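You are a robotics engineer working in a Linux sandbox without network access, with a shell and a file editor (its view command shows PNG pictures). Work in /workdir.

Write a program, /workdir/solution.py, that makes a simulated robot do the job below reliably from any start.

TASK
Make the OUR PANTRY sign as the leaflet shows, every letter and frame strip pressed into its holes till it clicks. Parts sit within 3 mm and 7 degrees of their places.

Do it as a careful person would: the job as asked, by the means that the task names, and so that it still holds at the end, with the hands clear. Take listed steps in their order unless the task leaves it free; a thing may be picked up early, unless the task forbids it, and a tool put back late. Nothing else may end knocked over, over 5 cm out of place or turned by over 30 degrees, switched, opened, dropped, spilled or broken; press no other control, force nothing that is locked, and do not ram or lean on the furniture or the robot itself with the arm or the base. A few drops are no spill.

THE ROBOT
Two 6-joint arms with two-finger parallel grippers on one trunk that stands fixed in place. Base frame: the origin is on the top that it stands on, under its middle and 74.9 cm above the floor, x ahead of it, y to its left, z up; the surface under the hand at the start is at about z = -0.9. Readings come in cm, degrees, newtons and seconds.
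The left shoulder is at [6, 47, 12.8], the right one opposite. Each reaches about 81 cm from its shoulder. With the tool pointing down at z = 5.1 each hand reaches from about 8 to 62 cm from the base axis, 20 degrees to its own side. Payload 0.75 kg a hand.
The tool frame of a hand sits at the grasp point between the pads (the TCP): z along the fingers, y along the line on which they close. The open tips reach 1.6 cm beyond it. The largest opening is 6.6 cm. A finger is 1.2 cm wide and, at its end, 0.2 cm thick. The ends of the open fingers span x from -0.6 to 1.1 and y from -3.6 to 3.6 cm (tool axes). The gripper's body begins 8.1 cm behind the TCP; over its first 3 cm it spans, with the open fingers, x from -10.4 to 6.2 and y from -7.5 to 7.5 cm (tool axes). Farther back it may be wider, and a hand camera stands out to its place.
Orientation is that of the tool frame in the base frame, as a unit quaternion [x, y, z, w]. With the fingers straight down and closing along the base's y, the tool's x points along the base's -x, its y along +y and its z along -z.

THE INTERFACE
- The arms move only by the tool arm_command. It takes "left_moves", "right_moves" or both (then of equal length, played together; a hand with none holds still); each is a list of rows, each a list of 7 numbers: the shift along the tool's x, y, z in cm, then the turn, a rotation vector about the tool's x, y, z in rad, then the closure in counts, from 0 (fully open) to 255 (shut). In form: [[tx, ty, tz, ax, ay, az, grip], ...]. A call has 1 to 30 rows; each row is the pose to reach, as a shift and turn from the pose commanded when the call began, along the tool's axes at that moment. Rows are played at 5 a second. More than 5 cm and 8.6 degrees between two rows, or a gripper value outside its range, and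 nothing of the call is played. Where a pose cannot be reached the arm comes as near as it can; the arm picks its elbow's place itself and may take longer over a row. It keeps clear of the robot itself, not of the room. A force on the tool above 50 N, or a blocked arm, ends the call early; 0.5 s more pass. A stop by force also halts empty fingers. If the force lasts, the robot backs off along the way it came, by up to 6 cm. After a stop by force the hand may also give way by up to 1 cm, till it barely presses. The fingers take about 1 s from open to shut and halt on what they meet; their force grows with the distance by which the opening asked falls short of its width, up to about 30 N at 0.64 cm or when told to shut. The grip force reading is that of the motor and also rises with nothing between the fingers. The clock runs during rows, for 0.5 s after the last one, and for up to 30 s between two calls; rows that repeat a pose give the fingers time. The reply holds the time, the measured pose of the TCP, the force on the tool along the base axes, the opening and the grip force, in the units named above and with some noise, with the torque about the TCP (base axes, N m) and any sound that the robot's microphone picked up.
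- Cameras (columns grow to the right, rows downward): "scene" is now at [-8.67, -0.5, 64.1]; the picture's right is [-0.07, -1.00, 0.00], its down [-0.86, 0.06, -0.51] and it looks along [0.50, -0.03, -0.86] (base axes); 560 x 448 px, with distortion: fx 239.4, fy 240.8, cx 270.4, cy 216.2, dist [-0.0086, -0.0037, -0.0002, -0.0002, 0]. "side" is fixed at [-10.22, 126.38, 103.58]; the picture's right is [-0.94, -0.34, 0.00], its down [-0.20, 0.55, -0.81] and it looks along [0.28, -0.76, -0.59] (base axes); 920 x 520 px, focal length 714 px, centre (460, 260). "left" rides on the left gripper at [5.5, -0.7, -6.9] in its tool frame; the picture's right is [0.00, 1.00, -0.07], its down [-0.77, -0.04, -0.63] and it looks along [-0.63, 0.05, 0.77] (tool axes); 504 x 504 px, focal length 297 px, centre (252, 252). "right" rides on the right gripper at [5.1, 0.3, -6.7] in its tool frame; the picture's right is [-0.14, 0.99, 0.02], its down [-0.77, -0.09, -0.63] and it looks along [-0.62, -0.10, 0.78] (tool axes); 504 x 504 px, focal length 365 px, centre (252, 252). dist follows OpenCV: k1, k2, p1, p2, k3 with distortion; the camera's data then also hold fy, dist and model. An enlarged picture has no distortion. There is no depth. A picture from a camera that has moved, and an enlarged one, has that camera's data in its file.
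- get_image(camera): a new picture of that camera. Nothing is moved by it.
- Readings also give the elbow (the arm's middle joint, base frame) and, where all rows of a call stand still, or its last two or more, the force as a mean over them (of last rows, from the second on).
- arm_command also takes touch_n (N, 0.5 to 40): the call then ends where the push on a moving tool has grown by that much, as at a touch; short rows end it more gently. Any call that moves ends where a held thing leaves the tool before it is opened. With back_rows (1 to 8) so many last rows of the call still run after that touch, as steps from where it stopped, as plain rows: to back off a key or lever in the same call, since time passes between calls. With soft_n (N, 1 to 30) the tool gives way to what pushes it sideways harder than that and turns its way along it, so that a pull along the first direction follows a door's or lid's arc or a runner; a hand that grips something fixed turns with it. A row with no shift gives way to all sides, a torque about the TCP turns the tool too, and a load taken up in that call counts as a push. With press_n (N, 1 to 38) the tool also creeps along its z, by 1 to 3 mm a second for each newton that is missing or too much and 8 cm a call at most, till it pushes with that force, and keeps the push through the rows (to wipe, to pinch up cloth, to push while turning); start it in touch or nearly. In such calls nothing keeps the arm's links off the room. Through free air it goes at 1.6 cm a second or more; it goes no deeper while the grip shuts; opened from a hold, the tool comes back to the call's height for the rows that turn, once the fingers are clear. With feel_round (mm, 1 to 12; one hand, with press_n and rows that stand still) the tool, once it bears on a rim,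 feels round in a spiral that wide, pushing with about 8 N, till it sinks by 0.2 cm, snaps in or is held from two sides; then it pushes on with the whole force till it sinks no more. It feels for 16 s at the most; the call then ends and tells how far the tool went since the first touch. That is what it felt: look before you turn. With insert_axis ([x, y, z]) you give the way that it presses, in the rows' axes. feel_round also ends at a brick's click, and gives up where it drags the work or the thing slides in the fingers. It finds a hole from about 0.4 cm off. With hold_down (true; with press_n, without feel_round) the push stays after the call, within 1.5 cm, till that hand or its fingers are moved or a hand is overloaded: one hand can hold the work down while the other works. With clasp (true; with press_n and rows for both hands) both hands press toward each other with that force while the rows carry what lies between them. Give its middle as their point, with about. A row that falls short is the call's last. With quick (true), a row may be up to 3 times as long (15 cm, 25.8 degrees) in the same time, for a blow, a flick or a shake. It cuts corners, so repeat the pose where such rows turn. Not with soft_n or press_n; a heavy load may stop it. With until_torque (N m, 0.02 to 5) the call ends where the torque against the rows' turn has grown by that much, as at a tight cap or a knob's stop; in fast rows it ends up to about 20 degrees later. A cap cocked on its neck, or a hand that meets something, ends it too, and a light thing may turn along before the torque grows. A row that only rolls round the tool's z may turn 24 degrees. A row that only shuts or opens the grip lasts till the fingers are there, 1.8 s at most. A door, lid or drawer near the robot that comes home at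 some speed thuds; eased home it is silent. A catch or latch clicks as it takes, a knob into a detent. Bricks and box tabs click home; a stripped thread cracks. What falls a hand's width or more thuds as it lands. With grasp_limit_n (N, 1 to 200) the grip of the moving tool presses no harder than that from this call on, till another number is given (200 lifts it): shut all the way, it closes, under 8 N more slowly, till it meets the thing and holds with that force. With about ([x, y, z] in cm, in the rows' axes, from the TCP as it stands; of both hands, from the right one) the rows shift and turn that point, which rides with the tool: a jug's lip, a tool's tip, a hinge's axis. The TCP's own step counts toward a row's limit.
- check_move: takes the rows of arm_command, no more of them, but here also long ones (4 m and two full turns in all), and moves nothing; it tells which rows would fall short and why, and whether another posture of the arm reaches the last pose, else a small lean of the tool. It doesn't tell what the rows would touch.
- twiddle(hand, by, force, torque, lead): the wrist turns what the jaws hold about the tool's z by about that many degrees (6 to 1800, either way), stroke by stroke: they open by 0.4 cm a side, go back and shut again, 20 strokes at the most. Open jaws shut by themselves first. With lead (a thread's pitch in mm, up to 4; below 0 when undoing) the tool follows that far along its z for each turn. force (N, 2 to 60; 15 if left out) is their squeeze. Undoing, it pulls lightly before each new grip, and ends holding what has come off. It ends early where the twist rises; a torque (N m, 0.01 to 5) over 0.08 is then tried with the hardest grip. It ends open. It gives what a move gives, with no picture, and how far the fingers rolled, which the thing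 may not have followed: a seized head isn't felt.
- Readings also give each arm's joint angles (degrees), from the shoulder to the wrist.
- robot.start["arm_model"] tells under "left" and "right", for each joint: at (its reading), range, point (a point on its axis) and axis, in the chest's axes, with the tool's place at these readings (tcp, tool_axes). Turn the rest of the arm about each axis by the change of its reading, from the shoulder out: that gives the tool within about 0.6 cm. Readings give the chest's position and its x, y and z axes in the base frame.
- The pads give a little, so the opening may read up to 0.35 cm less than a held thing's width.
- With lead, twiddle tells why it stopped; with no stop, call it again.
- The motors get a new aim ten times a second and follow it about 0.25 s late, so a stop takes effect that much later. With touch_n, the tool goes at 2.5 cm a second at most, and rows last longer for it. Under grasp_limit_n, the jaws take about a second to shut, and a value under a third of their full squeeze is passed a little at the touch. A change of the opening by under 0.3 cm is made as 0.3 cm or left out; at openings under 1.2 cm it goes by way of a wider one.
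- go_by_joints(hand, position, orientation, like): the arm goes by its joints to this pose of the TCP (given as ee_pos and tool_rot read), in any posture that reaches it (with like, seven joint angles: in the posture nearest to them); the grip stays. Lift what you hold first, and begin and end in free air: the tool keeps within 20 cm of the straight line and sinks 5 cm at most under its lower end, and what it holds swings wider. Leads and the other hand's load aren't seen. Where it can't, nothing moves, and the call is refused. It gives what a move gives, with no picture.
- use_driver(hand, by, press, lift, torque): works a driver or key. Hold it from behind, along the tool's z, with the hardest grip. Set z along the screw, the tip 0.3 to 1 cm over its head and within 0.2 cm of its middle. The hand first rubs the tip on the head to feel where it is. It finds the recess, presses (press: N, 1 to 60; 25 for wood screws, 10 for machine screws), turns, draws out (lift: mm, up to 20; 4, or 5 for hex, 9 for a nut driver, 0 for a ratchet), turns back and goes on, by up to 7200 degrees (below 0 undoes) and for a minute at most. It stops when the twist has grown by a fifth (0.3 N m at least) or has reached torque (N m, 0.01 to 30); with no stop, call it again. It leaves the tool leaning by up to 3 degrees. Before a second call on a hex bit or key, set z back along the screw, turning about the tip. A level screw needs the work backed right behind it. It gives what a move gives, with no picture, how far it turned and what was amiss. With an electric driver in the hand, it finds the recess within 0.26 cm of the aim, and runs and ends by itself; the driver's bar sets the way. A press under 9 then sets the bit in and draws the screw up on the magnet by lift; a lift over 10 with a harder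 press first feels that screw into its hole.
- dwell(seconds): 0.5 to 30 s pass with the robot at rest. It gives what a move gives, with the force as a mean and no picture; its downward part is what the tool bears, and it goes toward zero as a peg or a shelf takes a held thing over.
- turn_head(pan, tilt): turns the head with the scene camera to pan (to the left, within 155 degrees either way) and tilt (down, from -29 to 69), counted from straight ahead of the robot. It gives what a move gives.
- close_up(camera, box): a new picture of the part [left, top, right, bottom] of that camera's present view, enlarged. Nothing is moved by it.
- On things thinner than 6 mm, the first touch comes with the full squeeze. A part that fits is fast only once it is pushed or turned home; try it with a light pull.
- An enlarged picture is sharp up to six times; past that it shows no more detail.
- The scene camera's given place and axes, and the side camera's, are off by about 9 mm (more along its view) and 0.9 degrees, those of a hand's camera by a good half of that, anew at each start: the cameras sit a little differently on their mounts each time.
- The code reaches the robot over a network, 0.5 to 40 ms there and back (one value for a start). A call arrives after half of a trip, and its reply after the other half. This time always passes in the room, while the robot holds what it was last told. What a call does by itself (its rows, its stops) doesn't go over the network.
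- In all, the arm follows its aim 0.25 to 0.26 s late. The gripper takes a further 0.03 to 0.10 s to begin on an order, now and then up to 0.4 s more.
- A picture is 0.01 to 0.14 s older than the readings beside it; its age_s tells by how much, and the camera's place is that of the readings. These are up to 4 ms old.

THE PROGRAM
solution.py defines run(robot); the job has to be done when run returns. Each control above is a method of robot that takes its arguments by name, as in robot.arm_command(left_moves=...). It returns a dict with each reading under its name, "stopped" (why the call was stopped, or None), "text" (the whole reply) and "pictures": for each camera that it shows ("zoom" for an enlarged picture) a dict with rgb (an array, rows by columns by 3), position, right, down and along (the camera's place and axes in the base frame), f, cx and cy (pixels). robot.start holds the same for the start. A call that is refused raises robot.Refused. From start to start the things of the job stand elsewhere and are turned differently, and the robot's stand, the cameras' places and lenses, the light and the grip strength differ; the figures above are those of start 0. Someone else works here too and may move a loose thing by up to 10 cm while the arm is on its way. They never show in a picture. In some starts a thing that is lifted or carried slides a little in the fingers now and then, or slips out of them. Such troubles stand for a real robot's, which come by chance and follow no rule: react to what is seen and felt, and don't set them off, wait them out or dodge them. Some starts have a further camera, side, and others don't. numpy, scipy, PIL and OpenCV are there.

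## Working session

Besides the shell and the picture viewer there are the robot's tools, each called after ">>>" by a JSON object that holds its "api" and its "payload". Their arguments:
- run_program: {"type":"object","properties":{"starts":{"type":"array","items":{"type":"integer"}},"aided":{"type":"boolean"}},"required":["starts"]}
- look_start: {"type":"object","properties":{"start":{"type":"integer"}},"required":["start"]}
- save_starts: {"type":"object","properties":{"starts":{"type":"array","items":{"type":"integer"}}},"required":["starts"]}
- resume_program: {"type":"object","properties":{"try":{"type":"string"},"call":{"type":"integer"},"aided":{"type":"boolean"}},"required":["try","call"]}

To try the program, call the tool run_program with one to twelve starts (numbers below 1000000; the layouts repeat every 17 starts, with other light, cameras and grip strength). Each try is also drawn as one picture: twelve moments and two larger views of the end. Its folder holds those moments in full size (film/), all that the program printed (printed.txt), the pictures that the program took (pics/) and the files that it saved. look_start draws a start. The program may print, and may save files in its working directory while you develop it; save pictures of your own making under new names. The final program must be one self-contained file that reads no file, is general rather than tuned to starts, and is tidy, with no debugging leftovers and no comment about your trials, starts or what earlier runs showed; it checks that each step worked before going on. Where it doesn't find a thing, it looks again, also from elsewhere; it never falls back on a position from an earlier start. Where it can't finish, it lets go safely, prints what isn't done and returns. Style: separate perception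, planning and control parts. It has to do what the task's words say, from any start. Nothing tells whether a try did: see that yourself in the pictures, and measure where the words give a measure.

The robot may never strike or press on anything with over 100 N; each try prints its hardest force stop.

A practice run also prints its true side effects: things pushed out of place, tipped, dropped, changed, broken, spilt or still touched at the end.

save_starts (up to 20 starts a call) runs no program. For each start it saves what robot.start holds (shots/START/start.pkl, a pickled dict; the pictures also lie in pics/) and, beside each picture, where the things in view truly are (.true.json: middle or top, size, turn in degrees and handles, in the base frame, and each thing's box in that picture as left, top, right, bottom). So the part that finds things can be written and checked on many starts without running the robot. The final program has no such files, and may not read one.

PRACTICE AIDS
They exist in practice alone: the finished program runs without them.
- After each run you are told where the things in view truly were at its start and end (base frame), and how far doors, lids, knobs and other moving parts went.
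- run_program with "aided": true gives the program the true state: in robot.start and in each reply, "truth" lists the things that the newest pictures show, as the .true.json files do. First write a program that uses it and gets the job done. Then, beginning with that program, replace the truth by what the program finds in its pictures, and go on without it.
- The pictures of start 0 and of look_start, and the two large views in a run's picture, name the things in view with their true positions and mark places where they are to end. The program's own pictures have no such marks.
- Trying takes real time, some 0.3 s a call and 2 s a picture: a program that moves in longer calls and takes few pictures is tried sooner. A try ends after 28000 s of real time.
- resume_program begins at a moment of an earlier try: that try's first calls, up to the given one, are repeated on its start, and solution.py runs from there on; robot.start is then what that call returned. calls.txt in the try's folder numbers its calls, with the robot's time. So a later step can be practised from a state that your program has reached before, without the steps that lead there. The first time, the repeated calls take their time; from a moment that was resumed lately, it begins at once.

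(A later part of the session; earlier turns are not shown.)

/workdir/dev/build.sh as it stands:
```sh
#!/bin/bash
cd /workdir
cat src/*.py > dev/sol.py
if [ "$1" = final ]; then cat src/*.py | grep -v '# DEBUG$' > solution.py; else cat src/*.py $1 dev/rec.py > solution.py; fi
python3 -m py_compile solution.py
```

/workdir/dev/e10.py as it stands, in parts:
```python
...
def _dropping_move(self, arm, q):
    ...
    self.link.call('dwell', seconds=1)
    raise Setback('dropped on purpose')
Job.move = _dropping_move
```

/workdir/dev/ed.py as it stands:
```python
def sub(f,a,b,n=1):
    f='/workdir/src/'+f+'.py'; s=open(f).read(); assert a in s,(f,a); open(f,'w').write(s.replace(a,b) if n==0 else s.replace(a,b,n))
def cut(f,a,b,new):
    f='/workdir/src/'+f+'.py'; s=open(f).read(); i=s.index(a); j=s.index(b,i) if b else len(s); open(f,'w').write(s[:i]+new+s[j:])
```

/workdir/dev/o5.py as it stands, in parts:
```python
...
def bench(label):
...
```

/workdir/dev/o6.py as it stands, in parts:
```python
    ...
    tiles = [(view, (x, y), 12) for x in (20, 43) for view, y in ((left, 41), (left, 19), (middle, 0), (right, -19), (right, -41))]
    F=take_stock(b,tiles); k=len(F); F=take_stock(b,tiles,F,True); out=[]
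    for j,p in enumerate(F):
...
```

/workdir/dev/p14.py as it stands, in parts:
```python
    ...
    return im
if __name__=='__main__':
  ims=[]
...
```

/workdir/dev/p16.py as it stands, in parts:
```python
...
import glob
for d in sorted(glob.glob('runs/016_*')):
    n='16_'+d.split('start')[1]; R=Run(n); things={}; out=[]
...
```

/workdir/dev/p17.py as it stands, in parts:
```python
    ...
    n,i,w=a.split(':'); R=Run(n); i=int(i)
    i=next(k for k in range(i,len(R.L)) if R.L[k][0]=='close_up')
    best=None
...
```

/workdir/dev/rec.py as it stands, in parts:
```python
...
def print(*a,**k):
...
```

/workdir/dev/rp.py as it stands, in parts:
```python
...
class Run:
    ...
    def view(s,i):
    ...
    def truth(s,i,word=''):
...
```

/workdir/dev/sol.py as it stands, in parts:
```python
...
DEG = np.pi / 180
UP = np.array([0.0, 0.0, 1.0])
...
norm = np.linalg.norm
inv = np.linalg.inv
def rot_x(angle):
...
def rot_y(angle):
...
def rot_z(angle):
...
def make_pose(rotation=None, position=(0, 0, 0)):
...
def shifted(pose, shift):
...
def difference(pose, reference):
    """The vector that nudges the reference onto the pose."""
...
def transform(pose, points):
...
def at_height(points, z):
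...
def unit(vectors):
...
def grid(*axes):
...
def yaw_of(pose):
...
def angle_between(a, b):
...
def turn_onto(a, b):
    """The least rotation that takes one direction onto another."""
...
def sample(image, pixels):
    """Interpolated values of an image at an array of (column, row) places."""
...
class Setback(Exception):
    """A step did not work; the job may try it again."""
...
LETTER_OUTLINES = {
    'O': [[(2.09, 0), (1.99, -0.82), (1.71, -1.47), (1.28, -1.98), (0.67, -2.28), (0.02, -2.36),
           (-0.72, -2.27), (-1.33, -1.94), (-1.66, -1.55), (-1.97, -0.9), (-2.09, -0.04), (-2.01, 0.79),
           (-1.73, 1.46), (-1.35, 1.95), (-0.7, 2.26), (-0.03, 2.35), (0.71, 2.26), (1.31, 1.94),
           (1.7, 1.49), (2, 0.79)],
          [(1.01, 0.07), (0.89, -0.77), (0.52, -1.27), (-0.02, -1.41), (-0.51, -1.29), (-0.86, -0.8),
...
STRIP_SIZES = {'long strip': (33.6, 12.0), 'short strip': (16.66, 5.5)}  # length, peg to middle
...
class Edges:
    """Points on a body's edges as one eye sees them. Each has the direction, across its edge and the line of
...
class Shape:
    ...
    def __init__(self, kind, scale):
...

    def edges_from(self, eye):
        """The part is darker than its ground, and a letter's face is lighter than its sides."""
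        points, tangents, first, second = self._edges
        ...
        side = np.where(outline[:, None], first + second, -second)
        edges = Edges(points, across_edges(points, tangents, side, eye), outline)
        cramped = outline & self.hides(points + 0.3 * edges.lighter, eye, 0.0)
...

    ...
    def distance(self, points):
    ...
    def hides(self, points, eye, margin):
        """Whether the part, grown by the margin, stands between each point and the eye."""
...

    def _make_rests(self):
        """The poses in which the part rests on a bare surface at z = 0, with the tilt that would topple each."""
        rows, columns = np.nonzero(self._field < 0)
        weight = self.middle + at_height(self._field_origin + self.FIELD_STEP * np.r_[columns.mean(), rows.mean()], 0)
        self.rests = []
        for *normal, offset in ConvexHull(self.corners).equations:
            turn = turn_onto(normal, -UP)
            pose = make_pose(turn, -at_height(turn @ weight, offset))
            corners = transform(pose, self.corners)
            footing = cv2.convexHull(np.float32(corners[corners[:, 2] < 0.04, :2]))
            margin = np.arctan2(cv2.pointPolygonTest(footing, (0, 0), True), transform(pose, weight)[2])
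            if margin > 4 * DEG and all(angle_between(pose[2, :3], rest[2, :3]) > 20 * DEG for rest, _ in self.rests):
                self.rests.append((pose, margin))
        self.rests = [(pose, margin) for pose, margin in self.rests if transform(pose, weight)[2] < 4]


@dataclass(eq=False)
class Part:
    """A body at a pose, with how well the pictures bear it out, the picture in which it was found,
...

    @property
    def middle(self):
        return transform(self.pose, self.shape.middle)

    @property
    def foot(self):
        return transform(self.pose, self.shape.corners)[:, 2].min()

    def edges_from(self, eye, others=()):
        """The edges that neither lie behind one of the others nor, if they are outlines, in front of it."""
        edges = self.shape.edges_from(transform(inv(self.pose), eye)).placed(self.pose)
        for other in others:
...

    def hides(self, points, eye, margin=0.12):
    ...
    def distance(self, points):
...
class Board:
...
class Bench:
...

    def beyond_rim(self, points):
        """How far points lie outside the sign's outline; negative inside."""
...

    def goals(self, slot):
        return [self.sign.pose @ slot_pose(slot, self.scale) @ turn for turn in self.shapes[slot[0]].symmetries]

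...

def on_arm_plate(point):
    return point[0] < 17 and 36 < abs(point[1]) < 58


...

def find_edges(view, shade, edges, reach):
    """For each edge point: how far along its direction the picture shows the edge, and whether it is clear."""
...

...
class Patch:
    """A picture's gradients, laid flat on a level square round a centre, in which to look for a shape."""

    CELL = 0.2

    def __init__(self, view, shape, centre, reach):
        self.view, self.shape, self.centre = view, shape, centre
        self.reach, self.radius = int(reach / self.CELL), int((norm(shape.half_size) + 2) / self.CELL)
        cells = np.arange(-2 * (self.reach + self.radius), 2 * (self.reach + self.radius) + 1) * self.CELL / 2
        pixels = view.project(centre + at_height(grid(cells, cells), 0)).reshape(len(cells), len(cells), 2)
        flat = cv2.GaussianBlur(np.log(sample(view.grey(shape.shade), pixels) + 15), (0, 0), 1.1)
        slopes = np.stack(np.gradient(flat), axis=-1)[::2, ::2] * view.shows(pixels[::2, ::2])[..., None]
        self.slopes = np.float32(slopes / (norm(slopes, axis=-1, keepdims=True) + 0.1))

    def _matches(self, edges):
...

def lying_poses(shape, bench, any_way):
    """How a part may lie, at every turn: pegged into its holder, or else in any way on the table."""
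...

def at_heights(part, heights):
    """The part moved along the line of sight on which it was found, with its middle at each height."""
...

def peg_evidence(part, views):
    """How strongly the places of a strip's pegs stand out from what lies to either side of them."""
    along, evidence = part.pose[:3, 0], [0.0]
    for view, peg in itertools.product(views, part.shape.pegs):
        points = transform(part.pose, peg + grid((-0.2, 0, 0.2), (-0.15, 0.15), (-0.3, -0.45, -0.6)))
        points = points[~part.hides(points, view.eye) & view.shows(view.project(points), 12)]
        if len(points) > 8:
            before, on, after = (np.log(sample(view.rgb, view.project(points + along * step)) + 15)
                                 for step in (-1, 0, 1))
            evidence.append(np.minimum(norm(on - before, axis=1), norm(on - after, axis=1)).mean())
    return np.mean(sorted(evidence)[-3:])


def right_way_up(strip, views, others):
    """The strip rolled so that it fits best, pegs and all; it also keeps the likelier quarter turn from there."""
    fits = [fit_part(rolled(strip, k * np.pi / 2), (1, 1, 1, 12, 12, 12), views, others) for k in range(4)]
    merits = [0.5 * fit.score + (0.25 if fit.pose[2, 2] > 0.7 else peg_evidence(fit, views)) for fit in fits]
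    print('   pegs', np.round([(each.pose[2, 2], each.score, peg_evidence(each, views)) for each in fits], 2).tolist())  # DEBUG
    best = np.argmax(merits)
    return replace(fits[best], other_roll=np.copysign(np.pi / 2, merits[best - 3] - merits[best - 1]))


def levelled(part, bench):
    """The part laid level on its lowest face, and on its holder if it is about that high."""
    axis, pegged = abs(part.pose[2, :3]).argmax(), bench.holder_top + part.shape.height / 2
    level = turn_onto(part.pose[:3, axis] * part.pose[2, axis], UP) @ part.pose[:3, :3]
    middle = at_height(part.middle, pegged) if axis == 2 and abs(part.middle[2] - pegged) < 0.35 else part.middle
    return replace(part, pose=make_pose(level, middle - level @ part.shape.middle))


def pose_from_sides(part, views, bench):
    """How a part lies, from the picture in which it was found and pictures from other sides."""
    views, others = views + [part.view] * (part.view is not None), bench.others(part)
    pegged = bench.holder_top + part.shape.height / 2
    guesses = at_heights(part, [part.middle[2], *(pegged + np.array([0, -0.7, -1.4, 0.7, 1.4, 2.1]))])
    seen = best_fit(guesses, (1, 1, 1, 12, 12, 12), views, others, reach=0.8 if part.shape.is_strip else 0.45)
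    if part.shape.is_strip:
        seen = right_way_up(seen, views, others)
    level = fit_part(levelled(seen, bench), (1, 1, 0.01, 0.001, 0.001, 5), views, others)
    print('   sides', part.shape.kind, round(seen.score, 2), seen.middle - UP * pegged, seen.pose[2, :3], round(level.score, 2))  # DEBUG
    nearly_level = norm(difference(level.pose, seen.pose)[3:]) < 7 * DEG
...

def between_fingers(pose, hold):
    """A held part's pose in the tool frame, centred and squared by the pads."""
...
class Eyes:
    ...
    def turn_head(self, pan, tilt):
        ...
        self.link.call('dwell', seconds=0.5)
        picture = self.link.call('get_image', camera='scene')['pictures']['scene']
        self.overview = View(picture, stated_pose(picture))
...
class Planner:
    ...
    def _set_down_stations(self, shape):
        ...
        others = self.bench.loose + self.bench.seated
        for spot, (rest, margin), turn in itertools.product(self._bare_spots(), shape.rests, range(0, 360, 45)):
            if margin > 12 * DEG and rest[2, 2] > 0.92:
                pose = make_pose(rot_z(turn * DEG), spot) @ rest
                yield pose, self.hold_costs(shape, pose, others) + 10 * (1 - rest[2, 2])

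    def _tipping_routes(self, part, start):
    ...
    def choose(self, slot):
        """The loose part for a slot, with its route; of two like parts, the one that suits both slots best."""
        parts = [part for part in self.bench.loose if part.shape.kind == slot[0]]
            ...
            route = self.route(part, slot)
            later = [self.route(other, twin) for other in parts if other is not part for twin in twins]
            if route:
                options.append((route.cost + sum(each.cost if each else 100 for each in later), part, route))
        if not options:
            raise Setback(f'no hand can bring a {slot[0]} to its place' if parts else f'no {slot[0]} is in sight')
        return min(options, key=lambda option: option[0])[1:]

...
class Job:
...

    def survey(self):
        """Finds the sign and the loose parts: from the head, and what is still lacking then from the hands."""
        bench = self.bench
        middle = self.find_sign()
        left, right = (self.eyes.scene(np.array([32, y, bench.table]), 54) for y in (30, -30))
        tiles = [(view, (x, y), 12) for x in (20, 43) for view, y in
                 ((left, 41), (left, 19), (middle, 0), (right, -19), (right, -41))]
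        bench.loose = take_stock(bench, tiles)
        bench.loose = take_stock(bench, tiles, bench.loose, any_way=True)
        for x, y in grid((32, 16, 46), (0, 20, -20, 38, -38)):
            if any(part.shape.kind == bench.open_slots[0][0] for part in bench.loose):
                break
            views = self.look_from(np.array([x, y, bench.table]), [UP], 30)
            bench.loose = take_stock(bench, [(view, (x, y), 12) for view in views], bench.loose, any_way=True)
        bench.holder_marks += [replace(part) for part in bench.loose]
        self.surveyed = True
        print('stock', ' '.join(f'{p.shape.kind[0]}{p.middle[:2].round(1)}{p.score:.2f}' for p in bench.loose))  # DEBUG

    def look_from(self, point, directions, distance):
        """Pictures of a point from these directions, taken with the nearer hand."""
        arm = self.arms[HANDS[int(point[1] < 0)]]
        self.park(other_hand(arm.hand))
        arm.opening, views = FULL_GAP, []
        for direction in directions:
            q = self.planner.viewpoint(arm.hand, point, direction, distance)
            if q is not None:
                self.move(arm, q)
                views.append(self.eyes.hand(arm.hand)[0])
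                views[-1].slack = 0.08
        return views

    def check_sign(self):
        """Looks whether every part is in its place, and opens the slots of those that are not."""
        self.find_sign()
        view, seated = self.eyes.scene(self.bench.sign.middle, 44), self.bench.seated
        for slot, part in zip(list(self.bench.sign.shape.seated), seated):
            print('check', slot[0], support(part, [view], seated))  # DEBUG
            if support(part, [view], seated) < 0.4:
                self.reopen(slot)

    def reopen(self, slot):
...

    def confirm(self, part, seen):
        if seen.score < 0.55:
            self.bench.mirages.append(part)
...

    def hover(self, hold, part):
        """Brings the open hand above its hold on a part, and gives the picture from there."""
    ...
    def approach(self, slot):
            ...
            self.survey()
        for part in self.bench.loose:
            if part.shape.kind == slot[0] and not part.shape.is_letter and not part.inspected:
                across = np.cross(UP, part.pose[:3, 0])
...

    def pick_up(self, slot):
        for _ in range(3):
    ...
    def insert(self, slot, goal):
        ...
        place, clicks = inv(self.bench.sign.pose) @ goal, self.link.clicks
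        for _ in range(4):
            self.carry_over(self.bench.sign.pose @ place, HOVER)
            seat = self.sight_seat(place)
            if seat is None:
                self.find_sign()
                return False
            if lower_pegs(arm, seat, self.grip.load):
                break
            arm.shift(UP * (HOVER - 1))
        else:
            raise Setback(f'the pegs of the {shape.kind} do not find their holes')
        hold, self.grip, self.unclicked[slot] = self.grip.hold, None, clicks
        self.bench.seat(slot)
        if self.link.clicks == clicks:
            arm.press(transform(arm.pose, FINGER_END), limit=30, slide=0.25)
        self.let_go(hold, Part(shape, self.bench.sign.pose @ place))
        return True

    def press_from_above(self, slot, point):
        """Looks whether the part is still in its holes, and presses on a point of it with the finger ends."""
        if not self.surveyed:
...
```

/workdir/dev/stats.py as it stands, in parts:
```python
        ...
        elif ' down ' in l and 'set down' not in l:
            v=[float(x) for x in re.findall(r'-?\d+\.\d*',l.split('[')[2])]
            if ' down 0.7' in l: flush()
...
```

```bash
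cd /workdir && cat > dev/o8.py <<'E'
from rp import *
import glob,re
def cases(pat):
    for d in sorted(glob.glob(pat)):
        n=str(int(d[5:8]))+'_'+d.split('start')[1]; R=Run(n); slot=None
        for l in R.lines:
            if '=====' in l: slot=eval(l[l.index('('):l.index(')')+1])
            if 'dropped on' in l or 'Setback' in l and 'held thing left' in l:
                c=int(l[1:l.index(']')]); I=[k for k in range(c,len(R.L)) if R.L[k][0]=='close_up'][:3]
                if len(I)<3: continue
                b=R.bench; b.sign.shape.seated.clear()
                for s in SLOTS[:SLOTS.index(slot)]: b.seat(s)
                middle,left,right=[R.view(j) for j in I]
                b.sign.pose=fit_part(b.sign,(1,1,.01,.01,.01,3),[middle],reach=.7).pose
                w=slot[0].lower()+'-sh' if len(slot[0])==1 else slot[0][:5]
                T=[t for j in I for t in R.truth(j,w) if 'centre' in t]
                t=max(T,key=lambda t:t.get('tilt',0)+abs(t['centre'][2]-b.holder_top-.35)*10)
                tiles = [(view, (x, y), 12) for x in (20, 43) for view, y in ((left, 41), (left, 19), (middle, 0), (right, -19), (right, -41))]
                yield n,c,R,slot,t,tiles
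if __name__=='__main__':
  for n,c,R,slot,t,tiles in cases(sys.argv[1]):
    b=R.bench; F=take_stock(b,tiles)
    lack=Counter(s[0] for s in b.open_slots)-Counter(p.shape.kind for p in F)
    C=sorted((p for p in likely_parts(b,b.shapes[slot[0]],tiles,F+b.seated,True) if p.score>.2),key=lambda p:-p.score) if lack else []
    C=[p for p in C if has_its_colour(p,b)]
    print(n,c,slot[0],t.get('tilt'),dict(lack),' '.join('%.2f/%.1f'%(p.score,norm(p.middle[:2]-t['centre'][:2])) for p in C[:5]),flush=True)
E
(python3 dev/o8.py 'runs/017_start[34][27]' > /tmp/a1 2>&1 &  python3 dev/o8.py 'runs/017_start4[689]' > /tmp/a2 2>&1; wait); cat /tmp/a1 /tmp/a2 | grep -v spare
```

```text
17_37 67 U 15 {} 
17_37 112 R 4 {} 
17_37 172 O 21 {'O': 1} 0.82/1.4 0.80/1.4 0.80/1.4 0.76/0.7 0.75/0.7
17_37 244 A 13 {} 
17_37 292 N 16 {'N': 1} 0.79/0.8 0.78/0.8
17_37 338 P 180 {'P': 1} 0.86/0.7 0.86/0.4 0.73/1.4 0.66/1.3 0.46/0.9
17_42 65 U 151 {'U': 1} 0.49/41.8 0.40/1.4 0.39/1.1 0.39/0.6 0.37/1.0
17_47 62 U 15 {'long strip': 1, 'short strip': 1} 0.53/1.0 0.31/24.5 0.28/34.1 0.24/28.2
17_47 121 R 20 {'R': 1, 'short strip': 1} 0.83/0.9 0.82/0.9 0.75/0.4 0.56/0.7 0.54/1.5
17_47 180 O 43 {'O': 1, 'T': 1, 'short strip': 1} 0.68/0.8 0.68/0.7 0.68/0.7 0.67/1.4 0.57/1.6
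17_46 68 U 90 {'U': 1} 0.93/0.9 0.76/0.9 0.58/0.5 0.54/1.4 0.52/27.0
17_46 121 R 41 {'R': 1} 0.51/14.3 0.50/14.3 0.38/1.4 0.37/1.2 0.37/1.5
17_46 206 O 21 {'O': 1, 'R': 1} 0.96/0.6 0.95/0.6 0.66/0.7 0.65/0.6 0.58/0.6
17_48 64 U 90 {'U': 1} 0.73/0.7 0.65/0.5 0.63/0.4 0.59/0.2 0.55/0.6
17_48 146 R 0 {} 
17_48 206 O 0 {'O': 1} 0.57/0.4 0.49/0.3 0.47/0.4 0.44/0.8 0.31/0.4
17_49 62 U 0 {} 
17_49 110 R 21 {'R': 1} 0.80/0.3 0.43/2.3 0.30/0.5 0.26/0.7
17_49 156 O 0 {} 
17_49 201 A 26 {'A': 1} 0.69/0.8 0.64/1.6 0.59/1.8 0.56/1.0 0.52/2.4
```

```bash
cd /workdir && cat > dev/o9.py <<'E'
from o8 import *
import time
def stray_letters(bench, tiles, known):
    """Places with the known letters' colour that no part accounts for, the plainest and nearest first."""
    places, colours, samples = [], [], []
    for view, centre, reach in tiles:
        steps = np.arange(1 - reach, reach - 0.5, 0.25)
        points = at_height(centre + grid(steps, steps), bench.table)
        points = points[view.shows(view.project(points)) & (bench.leaflet.distance(points) > 0)]
        colour = np.log(sample(view.rgb, view.project(points)) + 15)
        colour = np.column_stack([0.25 * colour[:, 1], np.diff(colour)])
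        samples += [colour[part.hides(points, view.eye, -0.25)] for part in known if part.shape.is_letter]
        free = ~np.any([part.hides(points, view.eye, 0.25) for part in known], axis=0)
        places.append(view.on_plane(view.project(points[free]), bench.holder_top + 0.5))
        colours.append(colour[free])
    places = np.vstack(places)[cKDTree(np.vstack(samples)).query_ball_point(np.vstack(colours), 0.05, return_length=True) > 8]
    plainness = cKDTree(places).query_ball_point(places, 2.0, return_length=True) / 200
    nearness = np.min([part.distance(places) for part in [bench.sign, *known]], axis=0)
    merit=np.minimum(plainness,.4)+.1*plainness - 0.03 * np.maximum(nearness-4,0)
    chosen=[]
    for k in np.argsort(-merit):
        if plainness[k]>.15 and all(norm(places[k]-c[0])>4 for c in chosen): chosen.append((places[k],merit[k],plainness[k]))
        if len(chosen)>3: break
    return chosen
if __name__=='__main__':
  for n,c,R,slot,t,tiles in cases(sys.argv[1]):
    b=R.bench; F=take_stock(b,tiles)
    F=[p for p in F if not (p.shape.kind==slot[0] and norm(p.middle[:2]-t['centre'][:2])<2)]
    t0=time.time(); C=stray_letters(b,tiles,F+b.seated)
    print(n,c,slot[0],t.get('tilt'),' '.join('%.2f(%.2f)/%.1f'%(m,pl,norm(p[:2]-t['centre'][:2])) for p,m,pl in C[:5]),round(time.time()-t0,1),flush=True)
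E
(python3 dev/o9.py 'runs/017_start[34][27]' > /tmp/a1 2>&1 &  python3 dev/o9.py 'runs/017_start4[689]' > /tmp/a2 2>&1; wait); cat /tmp/a1 /tmp/a2 | grep -v spare
```

```text
17_37 67 U 15 0.44(0.83)/1.2 0.43(0.49)/55.8 0.38(0.96)/58.9 0.27(1.02)/62.5 0.2
17_37 112 R 4 0.44(0.47)/1.7 0.43(0.55)/55.1 0.37(0.96)/58.3 0.27(0.28)/3.2 0.2
17_37 172 O 21 0.51(1.05)/1.3 0.43(0.45)/40.4 0.38(0.91)/42.6 0.28(0.26)/37.5 0.2
17_37 244 A 13 0.52(1.21)/0.9 0.42(0.52)/50.9 0.37(0.98)/53.4 0.25(0.93)/56.6 0.2
17_37 292 N 16 0.50(0.95)/0.7 0.42(0.52)/57.2 0.36(0.83)/59.3 0.26(0.91)/63.4 0.3
17_37 338 P 180 0.43(0.43)/58.1 0.40(0.45)/1.4 0.37(0.72)/60.4 0.35(0.32)/56.1 0.2
17_42 65 U 151 0.49(0.93)/1.0 0.41(0.80)/61.3 0.35(0.89)/65.3 0.34(0.60)/58.7 0.2
17_47 62 U 15 0.47(0.67)/0.2 0.38(0.41)/44.8 0.37(0.72)/37.1 0.31(0.91)/47.8 0.2
17_47 121 R 20 0.57(1.66)/0.5 0.42(0.66)/48.7 0.37(0.42)/48.5 0.32(0.84)/52.1 0.2
17_47 180 O 43 0.51(1.08)/1.3 0.42(0.60)/68.9 0.34(0.93)/72.8 0.32(0.56)/71.3 0.2
17_46 68 U 90 0.49(0.95)/37.5 0.47(0.72)/1.6 0.44(0.74)/41.5 0.35(1.06)/45.5 0.2
17_46 121 R 41 0.50(1.00)/55.2 0.49(0.90)/0.7 0.44(0.85)/59.1 0.35(0.71)/58.0 0.2
17_46 206 O 21 0.50(1.01)/1.1 0.50(1.00)/34.7 0.49(0.91)/21.4 0.45(0.97)/38.7 0.2
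17_48 64 U 90 0.47(0.69)/0.8 0.47(0.66)/52.4 0.44(0.86)/23.2 0.41(0.43)/54.1 0.2
17_48 146 R 0 0.51(1.06)/0.8 0.47(0.72)/73.0 0.45(0.89)/21.7 0.42(0.42)/73.1 0.2
17_48 206 O 0 0.47(0.73)/40.3 0.45(0.54)/1.6 0.44(0.83)/36.6 0.41(0.49)/41.5 0.2
17_49 62 U 0 0.47(0.73)/0.9 0.42(0.38)/3.3 0.37(0.83)/79.4 0.28(0.58)/81.5 0.2
17_49 110 R 21 0.51(1.10)/0.8 0.38(0.89)/56.5 0.28(0.59)/59.2 0.28(1.07)/60.2 0.3
17_49 156 O 0 0.49(0.89)/1.0 0.38(0.90)/77.5 0.28(0.59)/80.0 0.28(1.09)/81.4 0.2
17_49 201 A 26 0.53(1.29)/1.1 0.38(0.91)/47.4 0.28(0.59)/49.8 0.28(1.06)/51.3 0.2
```

```bash
cd /workdir && cat > dev/o10.py <<'E'
from rp import *
import glob,re
def peg2(part, views, step=.6):
    evidence = [0.0]
    for view, peg in itertools.product(views, part.shape.pegs):
        aside = unit(np.cross(part.pose[:3, 2], view.eye - transform(part.pose, peg)))
        points = transform(part.pose, peg - np.outer((0.3, 0.45, 0.6), UP))
        points = np.vstack([points + aside * k for k in (-0.15, 0, 0.15)])
        points = points[~part.hides(points, view.eye) & view.shows(view.project(points), 12)]
        if len(points) > 4:
            before, on, after = (np.log(sample(view.rgb, view.project(points + aside * k*step)) + 15)@(1,0,-1) for k in (-1, 0, 1))
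            evidence.append((on-np.maximum(before,after)).mean())
    return np.mean(sorted(evidence)[-3:])
for d in sorted(glob.glob('runs/016_*')):
    n=str(int(d[5:8]))+'_'+d.split('start')[1]; R=Run(n); b=R.bench
    for l in R.lines:
        if 'sides' in l and 'strip' in l:
            c=int(l[1:l.index(']')]); kind=' '.join(l.split()[2:4]); m=[float(x) for x in re.findall(r'-?\d+\.\d*',l)]
            I=[k for k in range(c,c-8,-1) if R.L[k][0]=='get_image'][:2]; V=[R.view(k) for k in I]
            T=[t for k in I for t in R.truth(k,kind[:5])]; t=min(T,key=lambda t:norm(np.array(t['centre'][:2])-m[1:3]))
            sh=b.shapes[kind]; p=Part(sh,make_pose(rot_z((t['yaw']+90*('short' in kind))*DEG),(m[1],m[2],m[3]+b.holder_top)))
            p=fit_part(p,(1,1,1,12,12,12),V,reach=.8)
            F=[fit_part(rolled(p,k*np.pi/2),(1,1,1,12,12,12),V) for k in range(4)]
            e1=[peg_evidence(f,V) for f in F[1:]]; e2=[peg2(f,V) for f in F[1:]]
            if t['tilt']>3 or max(e2)>.05: print(n,c,kind,t['tilt'],np.round([f.score for f in F],2),np.round(e1,2),np.round(e2,2))
E
python3 dev/o10.py
```

```text
16_18 655 long strip 0 [0.32 0.2  0.32 0.2 ] [0.17 0.06 0.02] [-0.01  0.11  0.  ]
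16_23 275 long strip 9 [0.83 0.68 0.83 0.68] [0.12 0.02 0.04] [-0.05 -0.02 -0.01]
16_23 412 long strip 90 [0.94 0.91 0.94 0.92] [0.02 0.02 0.  ] [-0.04 -0.02  0.  ]
16_23 591 long strip 90 [0.94 0.9  0.94 0.92] [0.03 0.03 0.  ] [-0.05 -0.04  0.  ]
16_23 833 long strip 56 [0.13 0.15 0.13 0.14] [0.01 0.02 0.03] [-0.   -0.03 -0.01]
16_23 841 long strip 56 [0.13 0.1  0.13 0.1 ] [0.   0.04 0.  ] [0. 0. 0.]
16_23 849 long strip 56 [0.35 0.68 0.35 0.68] [0.05 0.03 0.  ] [-0.03 -0.01  0.  ]
16_23 857 long strip 56 [0.14 0.09 0.14 0.09] [0.05 0.04 0.17] [-0.01  0.02  0.  ]
16_23 865 long strip 56 [0.1  0.13 0.1  0.13] [0.08 0.09 0.02] [ 0.   -0.06 -0.01]
16_23 873 long strip 56 [0.56 0.19 0.56 0.19] [0.01 0.03 0.05] [-0.   -0.06 -0.  ]
16_26 388 short strip 90 [0.92 0.99 0.92 0.99] [0.07 0.05 0.48] [-0.04 -0.04  0.05]
16_27 448 short strip 90 [0.94 0.99 0.94 0.99] [0.05 0.06 0.31] [-0.03 -0.01  0.04]
```

```bash
cd /workdir && python3 - <<'E'
import sys; sys.path.insert(0,'dev')
from ed import *
K='11_kit'; P='31_parts'; J='60_job'
cut(K,'''    def edges_from(self, eye):
        """The part is darker''','''        edges = Edges(points, across''','''    def edges_from(self, eye, up):
        """The part is darker than its ground, and of two faces of a letter the one that looks up is the lighter."""
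        points, tangents, first, second = self._edges
        facing = [(normal * unit(eye - points)).sum(axis=1) for normal in (first, second)]
        outline, contrast = facing[0] * facing[1] < 0, (first - second) @ up
        seen = outline | ((abs(contrast) > 0.5) & (np.minimum(*facing) > 0.2) & self.is_letter)
        (points, tangents, first, second), outline = self._edges[:, seen], outline[seen]
        side = np.where(outline[:, None], first + second, np.where(contrast[seen, None] > 0, -second, -first))
''')
sub(K,'def edges_from(self, eye):','def edges_from(self, eye, up):',0)
sub(K,'self.shape.edges_from(transform(inv(self.pose), eye))','self.shape.edges_from(transform(inv(self.pose), eye), self.pose[2, :3])')
cut(K,'    def _make_rests','@dataclass(eq=False)\nclass Part','''    def _make_rests(self):
        """The poses in which the part rests steadily, face up, on a bare surface at z = 0."""
        rows, columns = np.nonzero(self._field < 0)
        weight = self.middle + at_height(self._field_origin + self.FIELD_STEP * np.r_[columns.mean(), rows.mean()], 0)
        self.rests = []
        for *normal, offset in ConvexHull(self.corners).equations:
            turn = turn_onto(normal, -UP)
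            pose = make_pose(turn, -at_height(turn @ weight, offset))
            corners = transform(pose, self.corners)
            footing = cv2.convexHull(np.float32(corners[corners[:, 2] < 0.04, :2]))
            steady = cv2.pointPolygonTest(footing, (0, 0), True) > 0.21 * transform(pose, weight)[2]
            if steady and turn[2, 2] > 0.92 and all(angle_between(turn[2], rest[2, :3]) > 0.35 for rest in self.rests):
                self.rests.append(pose)


''')
sub('40_planning','''        for spot, (rest, margin), turn in itertools.product(self._bare_spots(), shape.rests, range(0, 360, 45)):
            if margin > 12 * DEG and rest[2, 2] > 0.92:
                pose = make_pose(rot_z(turn * DEG), spot) @ rest
                yield pose, self.hold_costs(shape, pose, others) + 10 * (1 - rest[2, 2])
''','''        for spot, rest, turn in itertools.product(self._bare_spots(), shape.rests, range(0, 360, 45)):
            pose = make_pose(rot_z(turn * DEG), spot) @ rest
            yield pose, self.hold_costs(shape, pose, others) + 10 * (1 - rest[2, 2])
''')
sub(K,'''    def beyond_rim(''','''    @property
    def lacking(self):
        """How many parts of each kind are still to be found."""
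        return Counter(slot[0] for slot in self.open_slots) - Counter(part.shape.kind for part in self.loose)

    def beyond_rim(''')
sub('20_robot','''def on_arm_plate(point):
    return point[0] < 17 and 36 < abs(point[1]) < 58
''','''def on_robot_plate(points):
    """Whether points lie on the plates under the arms' stands or under the head's post."""
    x, y = points[..., 0], abs(points[..., 1])
    return (x < 18) & (y > 34) & (y < 60) | (x < 8) & (y < 8)
''')
# Patch
sub(P,'''    def __init__(self, view, shape, centre, reach):
''','''    def __init__(self, view, shape, centre, reach, others=()):
''')
sub(P,'''        pixels = view.project(centre + at_height(grid(cells, cells), 0)).reshape(len(cells), len(cells), 2)
        flat = cv2.GaussianBlur(np.log(sample(view.grey(shape.shade), pixels) + 15), (0, 0), 1.1)
        slopes = np.stack(np.gradient(flat), axis=-1)[::2, ::2] * view.shows(pixels[::2, ::2])[..., None]
        self.slopes = np.float32(slopes / (norm(slopes, axis=-1, keepdims=True) + 0.1))
''','''        points = centre + at_height(grid(cells, cells), 0).reshape(len(cells), len(cells), 3)
        flat = cv2.GaussianBlur(np.log(sample(view.grey(shape.shade), view.project(points)) + 15), (0, 0), 1.1)
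        slopes, points = np.stack(np.gradient(flat), axis=-1)[::2, ::2], points[::2, ::2].reshape(-1, 3)
        free, behind = view.shows(view.project(points)), points + 8 * unit(points - view.eye)
        for other in others:
            free &= other.hides(behind, view.eye, 0.2) == other.hides(behind, view.eye, -0.2)
        slopes = slopes * free.reshape(len(slopes), -1, 1)
        self.slopes = np.float32(slopes / (norm(slopes, axis=-1, keepdims=True) + 0.1))

    def shifts_to(self, places):
        """The rows and columns of the shifts at which the shape appears when its middle is at the places."""
        flat = self.view.on_plane(self.view.project(places), self.centre[2]) - self.centre
        return tuple(np.clip(np.int32(np.round(flat[:, :2] / self.CELL)) + self.reach, 0, 2 * self.reach).T)
''')
sub(P,'''in which to look for a shape."""''','''in which to look for a shape.
    The outlines of other parts are blanked out."""''')
cut(P,'def lying_poses','def at_heights','''def lying_poses(shape, bench):
    """How a part may lie in its holder, at every turn; a strip may also rest on it with one end."""
    turns = np.arange(0, 2 * np.pi / len(shape.symmetries), min(0.45 / norm(shape.half_size), 9 * DEG))
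    pitches = np.radians([0] if shape.is_letter else [-4, 0, 4])
    return [make_pose(rot_z(turn) @ rot_y(pitch), UP * bench.holder_top) for pitch, turn in grid(pitches, turns)]


def likely_parts(bench, shape, tiles):
    """Fits of a shape at the likeliest places that nothing else takes up."""
    def is_free(part):
        return (bench.leaflet.distance(part.middle) > 0 and not on_robot_plate(part.middle)
                and not any(overlap(part, other) for other in known))

    poses, known, rough = lying_poses(shape, bench), bench.loose + bench.seated, []
    for view, centre, reach in tiles:
        candidates = Patch(view, shape, at_height(centre, bench.holder_top), reach).candidates(poses, 0.14)
        rough += itertools.islice(filter(is_free, itertools.islice(candidates, 400)), 12)
    spread = (1, 1, 0.1, 1, 1, 8) if shape.is_letter else (1, 1, 0.3, 5, 5, 8)
    return [fit_part(part, spread, [part.view], known) for part in sorted(rough, key=lambda part: -part.score)[:24]]


def take_stock(bench, tiles):
    """Adds the lacking parts that are plain to see to the loose ones. A tile is a view, a centre and a reach."""
    def merit(part):
        """What was there before is likely to be there again. An R also has all the edges of a P."""
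        return (part.score + 0.15 * (part.among(bench.holder_marks) > 0) - 0.2 * part.among(bench.mirages)
                - 0.1 * (part.shape.kind == 'P'))

    for kinds, least in ((['long strip'], 0.8), (STRIP_SIZES, 0.8), (LETTER_OUTLINES, 0.68), (STRIP_SIZES, 0.6)):
        candidates = [part for kind in kinds if bench.lacking[kind]
                      for part in likely_parts(bench, bench.shapes[kind], tiles)]
        for part in sorted(candidates, key=merit, reverse=True):
            if (bench.lacking[part.shape.kind] and merit(part) > least and has_its_colour(part, bench)
                    and not any(overlap(part, other) for other in bench.loose + bench.seated)):
                bench.loose.append(part)


def stray_letter(bench, shape, tiles):
    """A guess at a fallen letter: the plainest patch of the letters' colour that no part accounts for; or None."""
    known, places, colours, samples = bench.loose + bench.seated, [], [], [np.zeros((0, 3))]
    for view, centre, reach in tiles:
        points = at_height(centre + grid(*[np.arange(1 - reach, reach - 0.5, 0.25)] * 2), bench.table)
        points = points[view.shows(view.project(points)) & (bench.leaflet.distance(points) > 0)]
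        logs = np.log(sample(view.rgb, view.project(points)) + 15)
        colour = np.column_stack([0.25 * logs[:, 1], np.diff(logs)])
        samples += [colour[part.hides(points, view.eye, -0.25)] for part in known if part.shape.is_letter]
        free = ~np.any([on_robot_plate(points), *(part.hides(points, view.eye, 0.25) for part in known)], axis=0)
        places.append(view.on_plane(view.project(points[free]), bench.holder_top + 0.5))
        colours.append(colour[free])
    likes = cKDTree(np.vstack(samples)).query_ball_point(np.vstack(colours), 0.05, return_length=True)
    places = np.vstack(places)[likes > 8]
    guesses = []
    for patch in cKDTree(places).query_ball_point(places[::10], 2.0):
        guess = Part(shape, make_pose(position=places[patch].mean(axis=0) - shape.middle))
        astray = min(part.distance(guess.middle) for part in [bench.sign, *known] if not part.shape.is_strip)
        merit = min(len(patch), 80) + 0.1 * len(patch) - 5 * max(astray - 5, 0) - 25 * guess.among(bench.mirages, 3)
        guesses.append((merit, guess))
    return max(guesses, key=lambda each: each[0], default=(0, None))[1]


''')
sub(K,'''    def edges_from(self, eye, others=()):''','''    def among(self, parts, reach=1.0):
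        """How many of the parts are of this one's kind and at its place."""
        return sum(part.shape is self.shape and norm(part.middle - self.middle) < reach for part in parts)

    def edges_from(self, eye, others=()):''')
cut(P,'def peg_evidence','def between_fingers','''def peg_evidence(part, views):
    """How strongly the places of a part's pegs stand out, in their wood's colour, from what lies to either side.
    Pegs under a part that lies face up cannot be seen, and count as fairly sure."""
    if part.pose[2, 2] > 0.7:
        return 0.25
    evidence = [0.0]
    for view, peg in itertools.product(views, part.shape.pegs):
        points = transform(part.pose, peg + grid((-0.15, 0, 0.15), (-0.15, 0.15), (-0.3, -0.45, -0.6)))
        aside = part.pose[:3, 0] if part.shape.is_strip else 0.7 * unit(np.cross(part.pose[:3, 2], view.eye - points[0]))
        points = points[~part.hides(points, view.eye) & view.shows(view.project(points), 12)]
        if len(points) > 8:
            before, on, after = (np.log(sample(view.rgb, view.project(points + aside * k)) + 15) for k in (-1, 0, 1))
            contrast = np.minimum(norm(on - before, axis=1), norm(on - after, axis=1))
            evidence.append(np.mean(contrast * (on[:, 0] > on[:, 2] + 0.4)))
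    return np.mean(sorted(evidence)[-3:])


def strip_from_sides(strip, views, bench):
    """How a strip lies, at the height and roll that fit best; it also gets the likelier quarter turn from there."""
    views, others = views + [strip.view] * (strip.view is not None), bench.others(strip)
    heights = bench.holder_top + strip.shape.height / 2 + np.array([0, -0.7, -1.4, 0.7, 1.4, 2.1])
    seen = best_fit(at_heights(strip, [strip.middle[2], *heights]), LOOSE_SPREAD, views, others, reach=0.8)
    fits = [fit_part(rolled(seen, k * np.pi / 2), LOOSE_SPREAD, views, others) for k in range(4)]
    merits = [0.5 * fit.score + peg_evidence(fit, views) for fit in fits]
    print('   pegs', np.round([(each.pose[2, 2], each.score, peg_evidence(each, views)) for each in fits], 2).tolist())  # DEBUG
    best = np.argmax(merits)
    seen = replace(fits[best], other_roll=np.copysign(np.pi / 2, merits[best - 3] - merits[best - 1]))
    level = fit_part(levelled(seen, bench), (1, 1, 0.01, 0.001, 0.001, 5), views, others)
    nearly_level = norm(difference(level.pose, seen.pose)[3:]) < 7 * DEG
    return level if nearly_level and level.score > seen.score - 0.1 else seen


def levelled(strip, bench):
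    """The strip laid level on its lowest face, and on its holder if it is about that high."""
    axis, pegged = abs(strip.pose[2, :3]).argmax(), bench.holder_top + strip.shape.height / 2
    level = turn_onto(strip.pose[:3, axis] * strip.pose[2, axis], UP) @ strip.pose[:3, :3]
    middle = at_height(strip.middle, pegged) if axis == 2 and abs(strip.middle[2] - pegged) < 0.35 else strip.middle
    return replace(strip, pose=make_pose(level, middle - level @ strip.shape.middle))


def attitudes(step):
    """Rotations that cover all there are, about a step apart."""
    for tilt in np.linspace(0, np.pi, round(np.pi / step) + 1):
        for side in np.linspace(0, 2 * np.pi, int(2 * np.pi * np.sin(tilt) / step) + 1, endpoint=False):
            yield from (rot_z(turn) @ rot_x(tilt) @ rot_z(side) for turn in np.arange(0, 2 * np.pi, step))


def letter_from_sides(letter, views, bench):
    """How a letter lies: it is tried in every attitude, at every place near by, in all the pictures at once."""
    shape, centre = letter.shape, letter.middle
    others = [other for other in bench.others(letter) if other.distance(centre) < 8]
    steps = np.arange(-2.6, 2.7, 0.2)
    places = at_height(centre, bench.table) + grid(steps, steps, np.arange(0.6, 5, 0.3))
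    patches = [Patch(view, shape, centre, 5, others) for view in views]
    shifts, rough = [patch.shifts_to(places) for patch in patches], []
    for rotation in attitudes(20 * DEG):
        pose = make_pose(rotation, centre - rotation @ shape.middle)
        scores = sum(patch.matches(pose)[shift] for patch, shift in zip(patches, shifts))
        rough.append(Part(shape, shifted(pose, places[scores.argmax()] - centre), scores.max()))
    rough.sort(key=lambda part: -part.score)
    fits = [fit_part(part, LOOSE_SPREAD, views, others) for part in rough[:60]]
    return max(fits, key=lambda fit: fit.score + 0.4 * min(peg_evidence(fit, views), 0.6) - bench.intrusion(fit, others))


def shows_pegs(letter, view):
    """Whether pegs stand up from what was taken for a letter's face."""
    middle = make_pose(position=letter.shape.middle)
    flips = [letter.pose @ middle @ make_pose(turn(np.pi)) @ inv(middle) for turn in (rot_x, rot_y)]
    return any(peg_evidence(Part(letter.shape, pose), [view]) > 0.25 for pose in flips)


''')
sub(P,'def find_edges(','''LOOSE_SPREAD = (1, 1, 1, 12, 12, 12)


def find_edges(''')
sub(K,'''    def goals(self''','''    def intrusion(self, part, others):
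        """How deep, beyond what a slight error explains, a part would stick in the table, the sign or other parts."""
        corners = transform(part.pose, part.shape.corners[:-2])
        gaps = [corners[:, 2] - self.table, *(thing.distance(corners) for thing in [self.sign, *others])]
        return max(-np.min(gaps) - 0.25, 0)

    def goals(self''')
cut(J,'    def survey(','    def check_sign','''    def survey(self):
        """Finds the sign and the loose parts: from the head, and what is needed next and still lacking from the hands."""
        bench, kind = self.bench, self.bench.open_slots[0][0]
        middle = self.find_sign()
        left, right = (self.eyes.scene(np.array([32, y, bench.table]), 54) for y in (30, -30))
        tiles = [(view, (x, y), 12) for x in (20, 43) for view, y in
                 ((left, 41), (left, 19), (middle, 0), (right, -19), (right, -41))]
        bench.loose = []
        take_stock(bench, tiles)
        if bench.lacking[kind] and bench.shapes[kind].is_letter:
            self.find_stray(bench.shapes[kind], tiles)
        for x, y in grid((32, 16, 46), (0, 20, -20, 38, -38)):
            if not any(part.shape.kind == kind for part in bench.loose):
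                take_stock(bench, [(view, (x, y), 12) for view in self.look_from(np.array([x, y, bench.table]), [UP], 30)])
        bench.holder_marks += [replace(part) for part in bench.loose]
        self.surveyed = True
        print('stock', ' '.join(f'{p.shape.kind[0]}{p.middle[:2].round(1)}{p.score:.2f}' for p in bench.loose[::-1]))  # DEBUG

    def find_stray(self, shape, tiles):
        """Takes a closer look at the likeliest places of a fallen letter."""
        for _ in range(3):
            guess = stray_letter(self.bench, shape, tiles)
            if guess and self.inspect(guess):
                self.bench.loose.append(guess)
                return

    def inspect(self, part):
        """Measures from several sides how a part lies, and tells whether it is there."""
        turns = np.radians((90, 270) if part.shape.is_strip else (0, 90, 180, 270)) + yaw_of(part.pose)
        views = self.look_from(part.middle, [unit(UP + 0.5 * rot_z(turn)[:, 0]) for turn in turns], 22)
        if len(views) < 2:
            views += self.look_from(part.middle, [UP, unit(np.array([-0.7, 0, 1]))], 22)
        seen = (strip_from_sides if part.shape.is_strip else letter_from_sides)(part, views, self.bench)
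        print('   sides', part.shape.kind, round(seen.score, 2), seen.middle, seen.pose[2, :3], len(views), part.middle)  # DEBUG
        part.inspected, part.other_roll = True, seen.other_roll
        return self.confirm(part, seen)

    def confirm(self, part, seen):
        """Takes over what a closer look has shown of a part, and tells whether it is there."""
        if seen.score < 0.5:
            self.bench.mirages.append(part)
            return False
        part.pose, part.score = seen.pose, seen.score
        return True

    def look_from(self, point, directions, distance):
        """Pictures of a point from these directions, taken with the nearer hand."""
        arm = self.arms[HANDS[int(point[1] < 0)]]
        self.park(other_hand(arm.hand))
        arm.opening, views = FULL_GAP, []
        for direction in directions:
            q = self.planner.viewpoint(arm.hand, point, direction, distance)
            if q is not None:
                self.move(arm, q)
                views.append(self.eyes.hand(arm.hand)[0])
                views[-1].slack = 0.08
        return views

''')
cut(J,'''    def confirm(self, part, seen):
        if seen.score < 0.55''','    def hover','')
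cut(J,'''        for part in self.bench.loose:
            if part.shape.kind == slot[0] and not part.shape.is_letter''','    def pick_up','''        for _ in range(4):
            for part in self.bench.loose:
                doubtful = not part.inspected and (part.shape.is_strip or part.score < 0.7)
                if part.shape.kind == slot[0] and doubtful and not self.inspect(part):
                    raise Setback(f'the {slot[0]} is not where it was')
            part, route = self.planner.choose(slot)
            print('route', route.action, route.hold.hand, round(route.cost, 1), route.hold.width, route.hold.tool[:3, 2])  # DEBUG
            view, others = self.hover(route.hold, part), self.bench.others(part)
            seen = fit_part(part, (0.3, 0.3, 0.02, 0.1, 0.1, 2), [view], others)
            change = difference(seen.pose, part.pose)
            print('   hover', round(seen.score, 2), change * [1, 1, 1, 57, 57, 57], part.shape.is_letter and shows_pegs(seen, view))  # DEBUG
            if not part.inspected and (seen.score < 0.7 or shows_pegs(seen, view)):
                part.score = 0.0
            elif not self.confirm(part, seen):
                raise Setback(f'the {slot[0]} has moved')
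            elif norm(change[:3]) < 0.6 and norm(change[3:]) < 8 * DEG:
                return part, route, self.planner.finger_play(route.hold, part, others)
        raise Setback(f'the {slot[0]} does not look the same twice')

''')
sub('40_planning','''            later = [self.route(other, twin) for other in parts if other is not part for twin in twins]
            if route:
                options.append((route.cost + sum(each.cost if each else 100 for each in later), part, route))
''','''            later = [self.route(other, twin) for other in parts if other is not part for twin in twins]
            in_the_way = self.bench.beyond_rim(part.middle) < 2
            if route:
                cost = route.cost + sum(each.cost if each else 100 for each in later) - 30 * in_the_way
                options.append((cost, part, route))
''')
sub('40_planning','''"""The loose part for a slot, with its route; of two like parts, the one that suits both slots best."""''','''"""The loose part for a slot, with its route. Of two like parts it takes one that has fallen on the sign,
        or else the one that suits both slots best."""''')
E
dev/build.sh dev/e10.py
sed -i 's/F=take_stock(b,tiles); k=len(F); F=take_stock(b,tiles,F,True); out/take_stock(b,tiles); F=b.loose; k=99; out/' dev/o6.py
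(python3 dev/o6.py 10_0 10_2 10_6 10_7 10_8 10_16 16_17 16_18 16_19 16_21 16_22 16_23 > /tmp/a1 2>&1 &  python3 dev/o6.py 16_24 16_26 16_27 16_28 16_29 16_33 17_37 17_42 17_46 17_47 17_48 17_49 > /tmp/a2 2>&1; wait); cat /tmp/a1 /tmp/a2 | sed 's/0\././g'
```

```text
10_0 13 l1.00 l.95 s1.00 s1.00 Y.97 U.96 T.94 O.94 N.93 R.89 A.88 R.87 P.92 44s L 1.26 S 1.26 g .58
10_2 13 l1.00 l1.00 s1.00 s1.00 N.99 U.97 Y.97 O.96 T.95 R.90 R.89 A.87 P.93 45s L 1.34 S 1.38 g .46
10_6 13 l1.00 s1.00 s1.00 N.97 A.97 U.97 Y.96 O.95 T.95 R.90 R.88 P.92 l.79 84s L 1.33 S 1.15 g .74
10_7 13 l1.00 l1.00 s1.00 s1.00 A.97 N.97 U.96 T.94 Y.93 O.93 R.88 R.87 P.92 44s L 1.4 S 1.33 g .54
10_8 13 l1.00 l1.00 s1.00 s.90(!1.2 0) Y.98 T.96 U.94 O.94 N.92 A.89 R.89 R.87 P.90 41s L 1.35 S 1.17 g .53
10_16 13 l1.00 l1.00 s1.00 s1.00 N.97 A.96 U.95 T.94 O.93 R.90 R.88 Y.87 P.92 46s L 1.34 S 1.17 g .6
16_17 13 l1.00 l1.00 s1.00 s1.00 Y.97 T.97 U.96 O.95 N.94 R.88 A.88 R.87 P.92 37s L 1.41 S 1.33 g .49
16_18 13 l1.00 l1.00 s1.00 s1.00 Y.97 T.96 U.95 O.94 R.89 N.89 A.88 R.88 P.89 43s L 1.32 S 1.33 g .42
16_19 13 l1.00 l1.00 s1.00 s1.00 O.96 Y.96 N.95 U.95 T.95 R.90 R.89 A.87 P.93 38s L 1.43 S 1.25 g .42
16_21 13 l1.00 l1.00 s1.00 s1.00 Y.97 U.96 T.95 O.93 N.89 A.88 R.88 R.86 P.90 44s L 1.26 S 1.19 g .47
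16_22 13 l1.00 l1.00 s1.00 s1.00 Y.98 U.95 T.95 O.93 N.89 R.89 A.88 R.86 P.89 44s L 1.23 S 1.3 g .45
16_23 13 l1.00 s1.00 s1.00 l.90 N.97 U.97 O.96 Y.96 A.95 T.95 R.90 R.89 P.92 58s L 1.37 S 1.02 g .66
16_24 13 l1.00 l1.00 s1.00 s1.00 N.98 A.96 U.96 T.95 O.94 Y.93 R.90 R.87 P.92 47s L 1.52 S 1.22 g .42
16_26 13 l1.00 l.98 s1.00 s.97(!1.2 0) Y.98 U.96 T.95 O.95 N.91 A.89 R.88 R.86 P.91 44s L 1.32 S 1.21 g .59
16_27 13 l1.00(!1.2 0) l1.00(!1.2 0) s1.00(!1.2 0) Y.98 T.95 U.94 O.93 R.88 N.88 R.88 A.87 P.90 s.97(!2.1 1) 49s L 1.31 S 1.08 g .55
16_28 13 l1.00 l1.00 s1.00 s.99(!1.4 0) Y.97 N.97 O.96 U.95 T.95 A.88 R.88 R.88 P.91 38s L 1.32 S 1.14 g .49
16_29 13 l1.00 l1.00 s1.00 s1.00 Y.98 T.95 U.95 O.93 N.91 A.88 R.88 R.84 P.90 45s L 1.36 S 1.08 g .43
16_33 13 l1.00 l1.00 s1.00 s1.00 N.97 U.95 O.95 T.95 R.89 R.88 Y.87 A.87 P.91 46s L 1.33 S 1.22 g .49
17_37 13 l1.00(!1.0 0) l1.00(!1.2 0) s1.00 s1.00 Y.98 O.96 T.96 U.94 N.91 R.88 A.88 R.83 P.91 39s L 1.18 S 1.12 g .51
17_42 13 l1.00 l1.00 s1.00 s.87(!1.2 0) Y.98 O.96 T.96 U.94 N.90 A.88 R.87 R.85 P.90 39s L 1.39 S 1.12 g .55
17_46 13 l1.00 l.95 s1.00 s1.00 Y.99 T.95 U.95 O.93 N.89 A.88 R.87 R.84 P.90 41s L 1.28 S 1.16 g .48
17_47 12 l.94 s1.00 Y.98 U.96 O.95 T.94 N.88 R.88 A.88 R.87 P.91 l.68(!1.6 0) 86s L 1.34 S 1.05 g .74
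17_48 13 l1.00 l1.00 s1.00 s1.00 Y.98 U.98 O.96 T.94 N.90 R.89 A.89 R.86 P.92 40s L 1.47 S 1.16 g .5
17_49 13 l1.00 l1.00 s1.00 s.96(!1.4 1) Y.98 U.96 T.95 N.95 O.93 R.88 A.87 R.84 P.91 45s L 1.3 S 1.03 g .85
```

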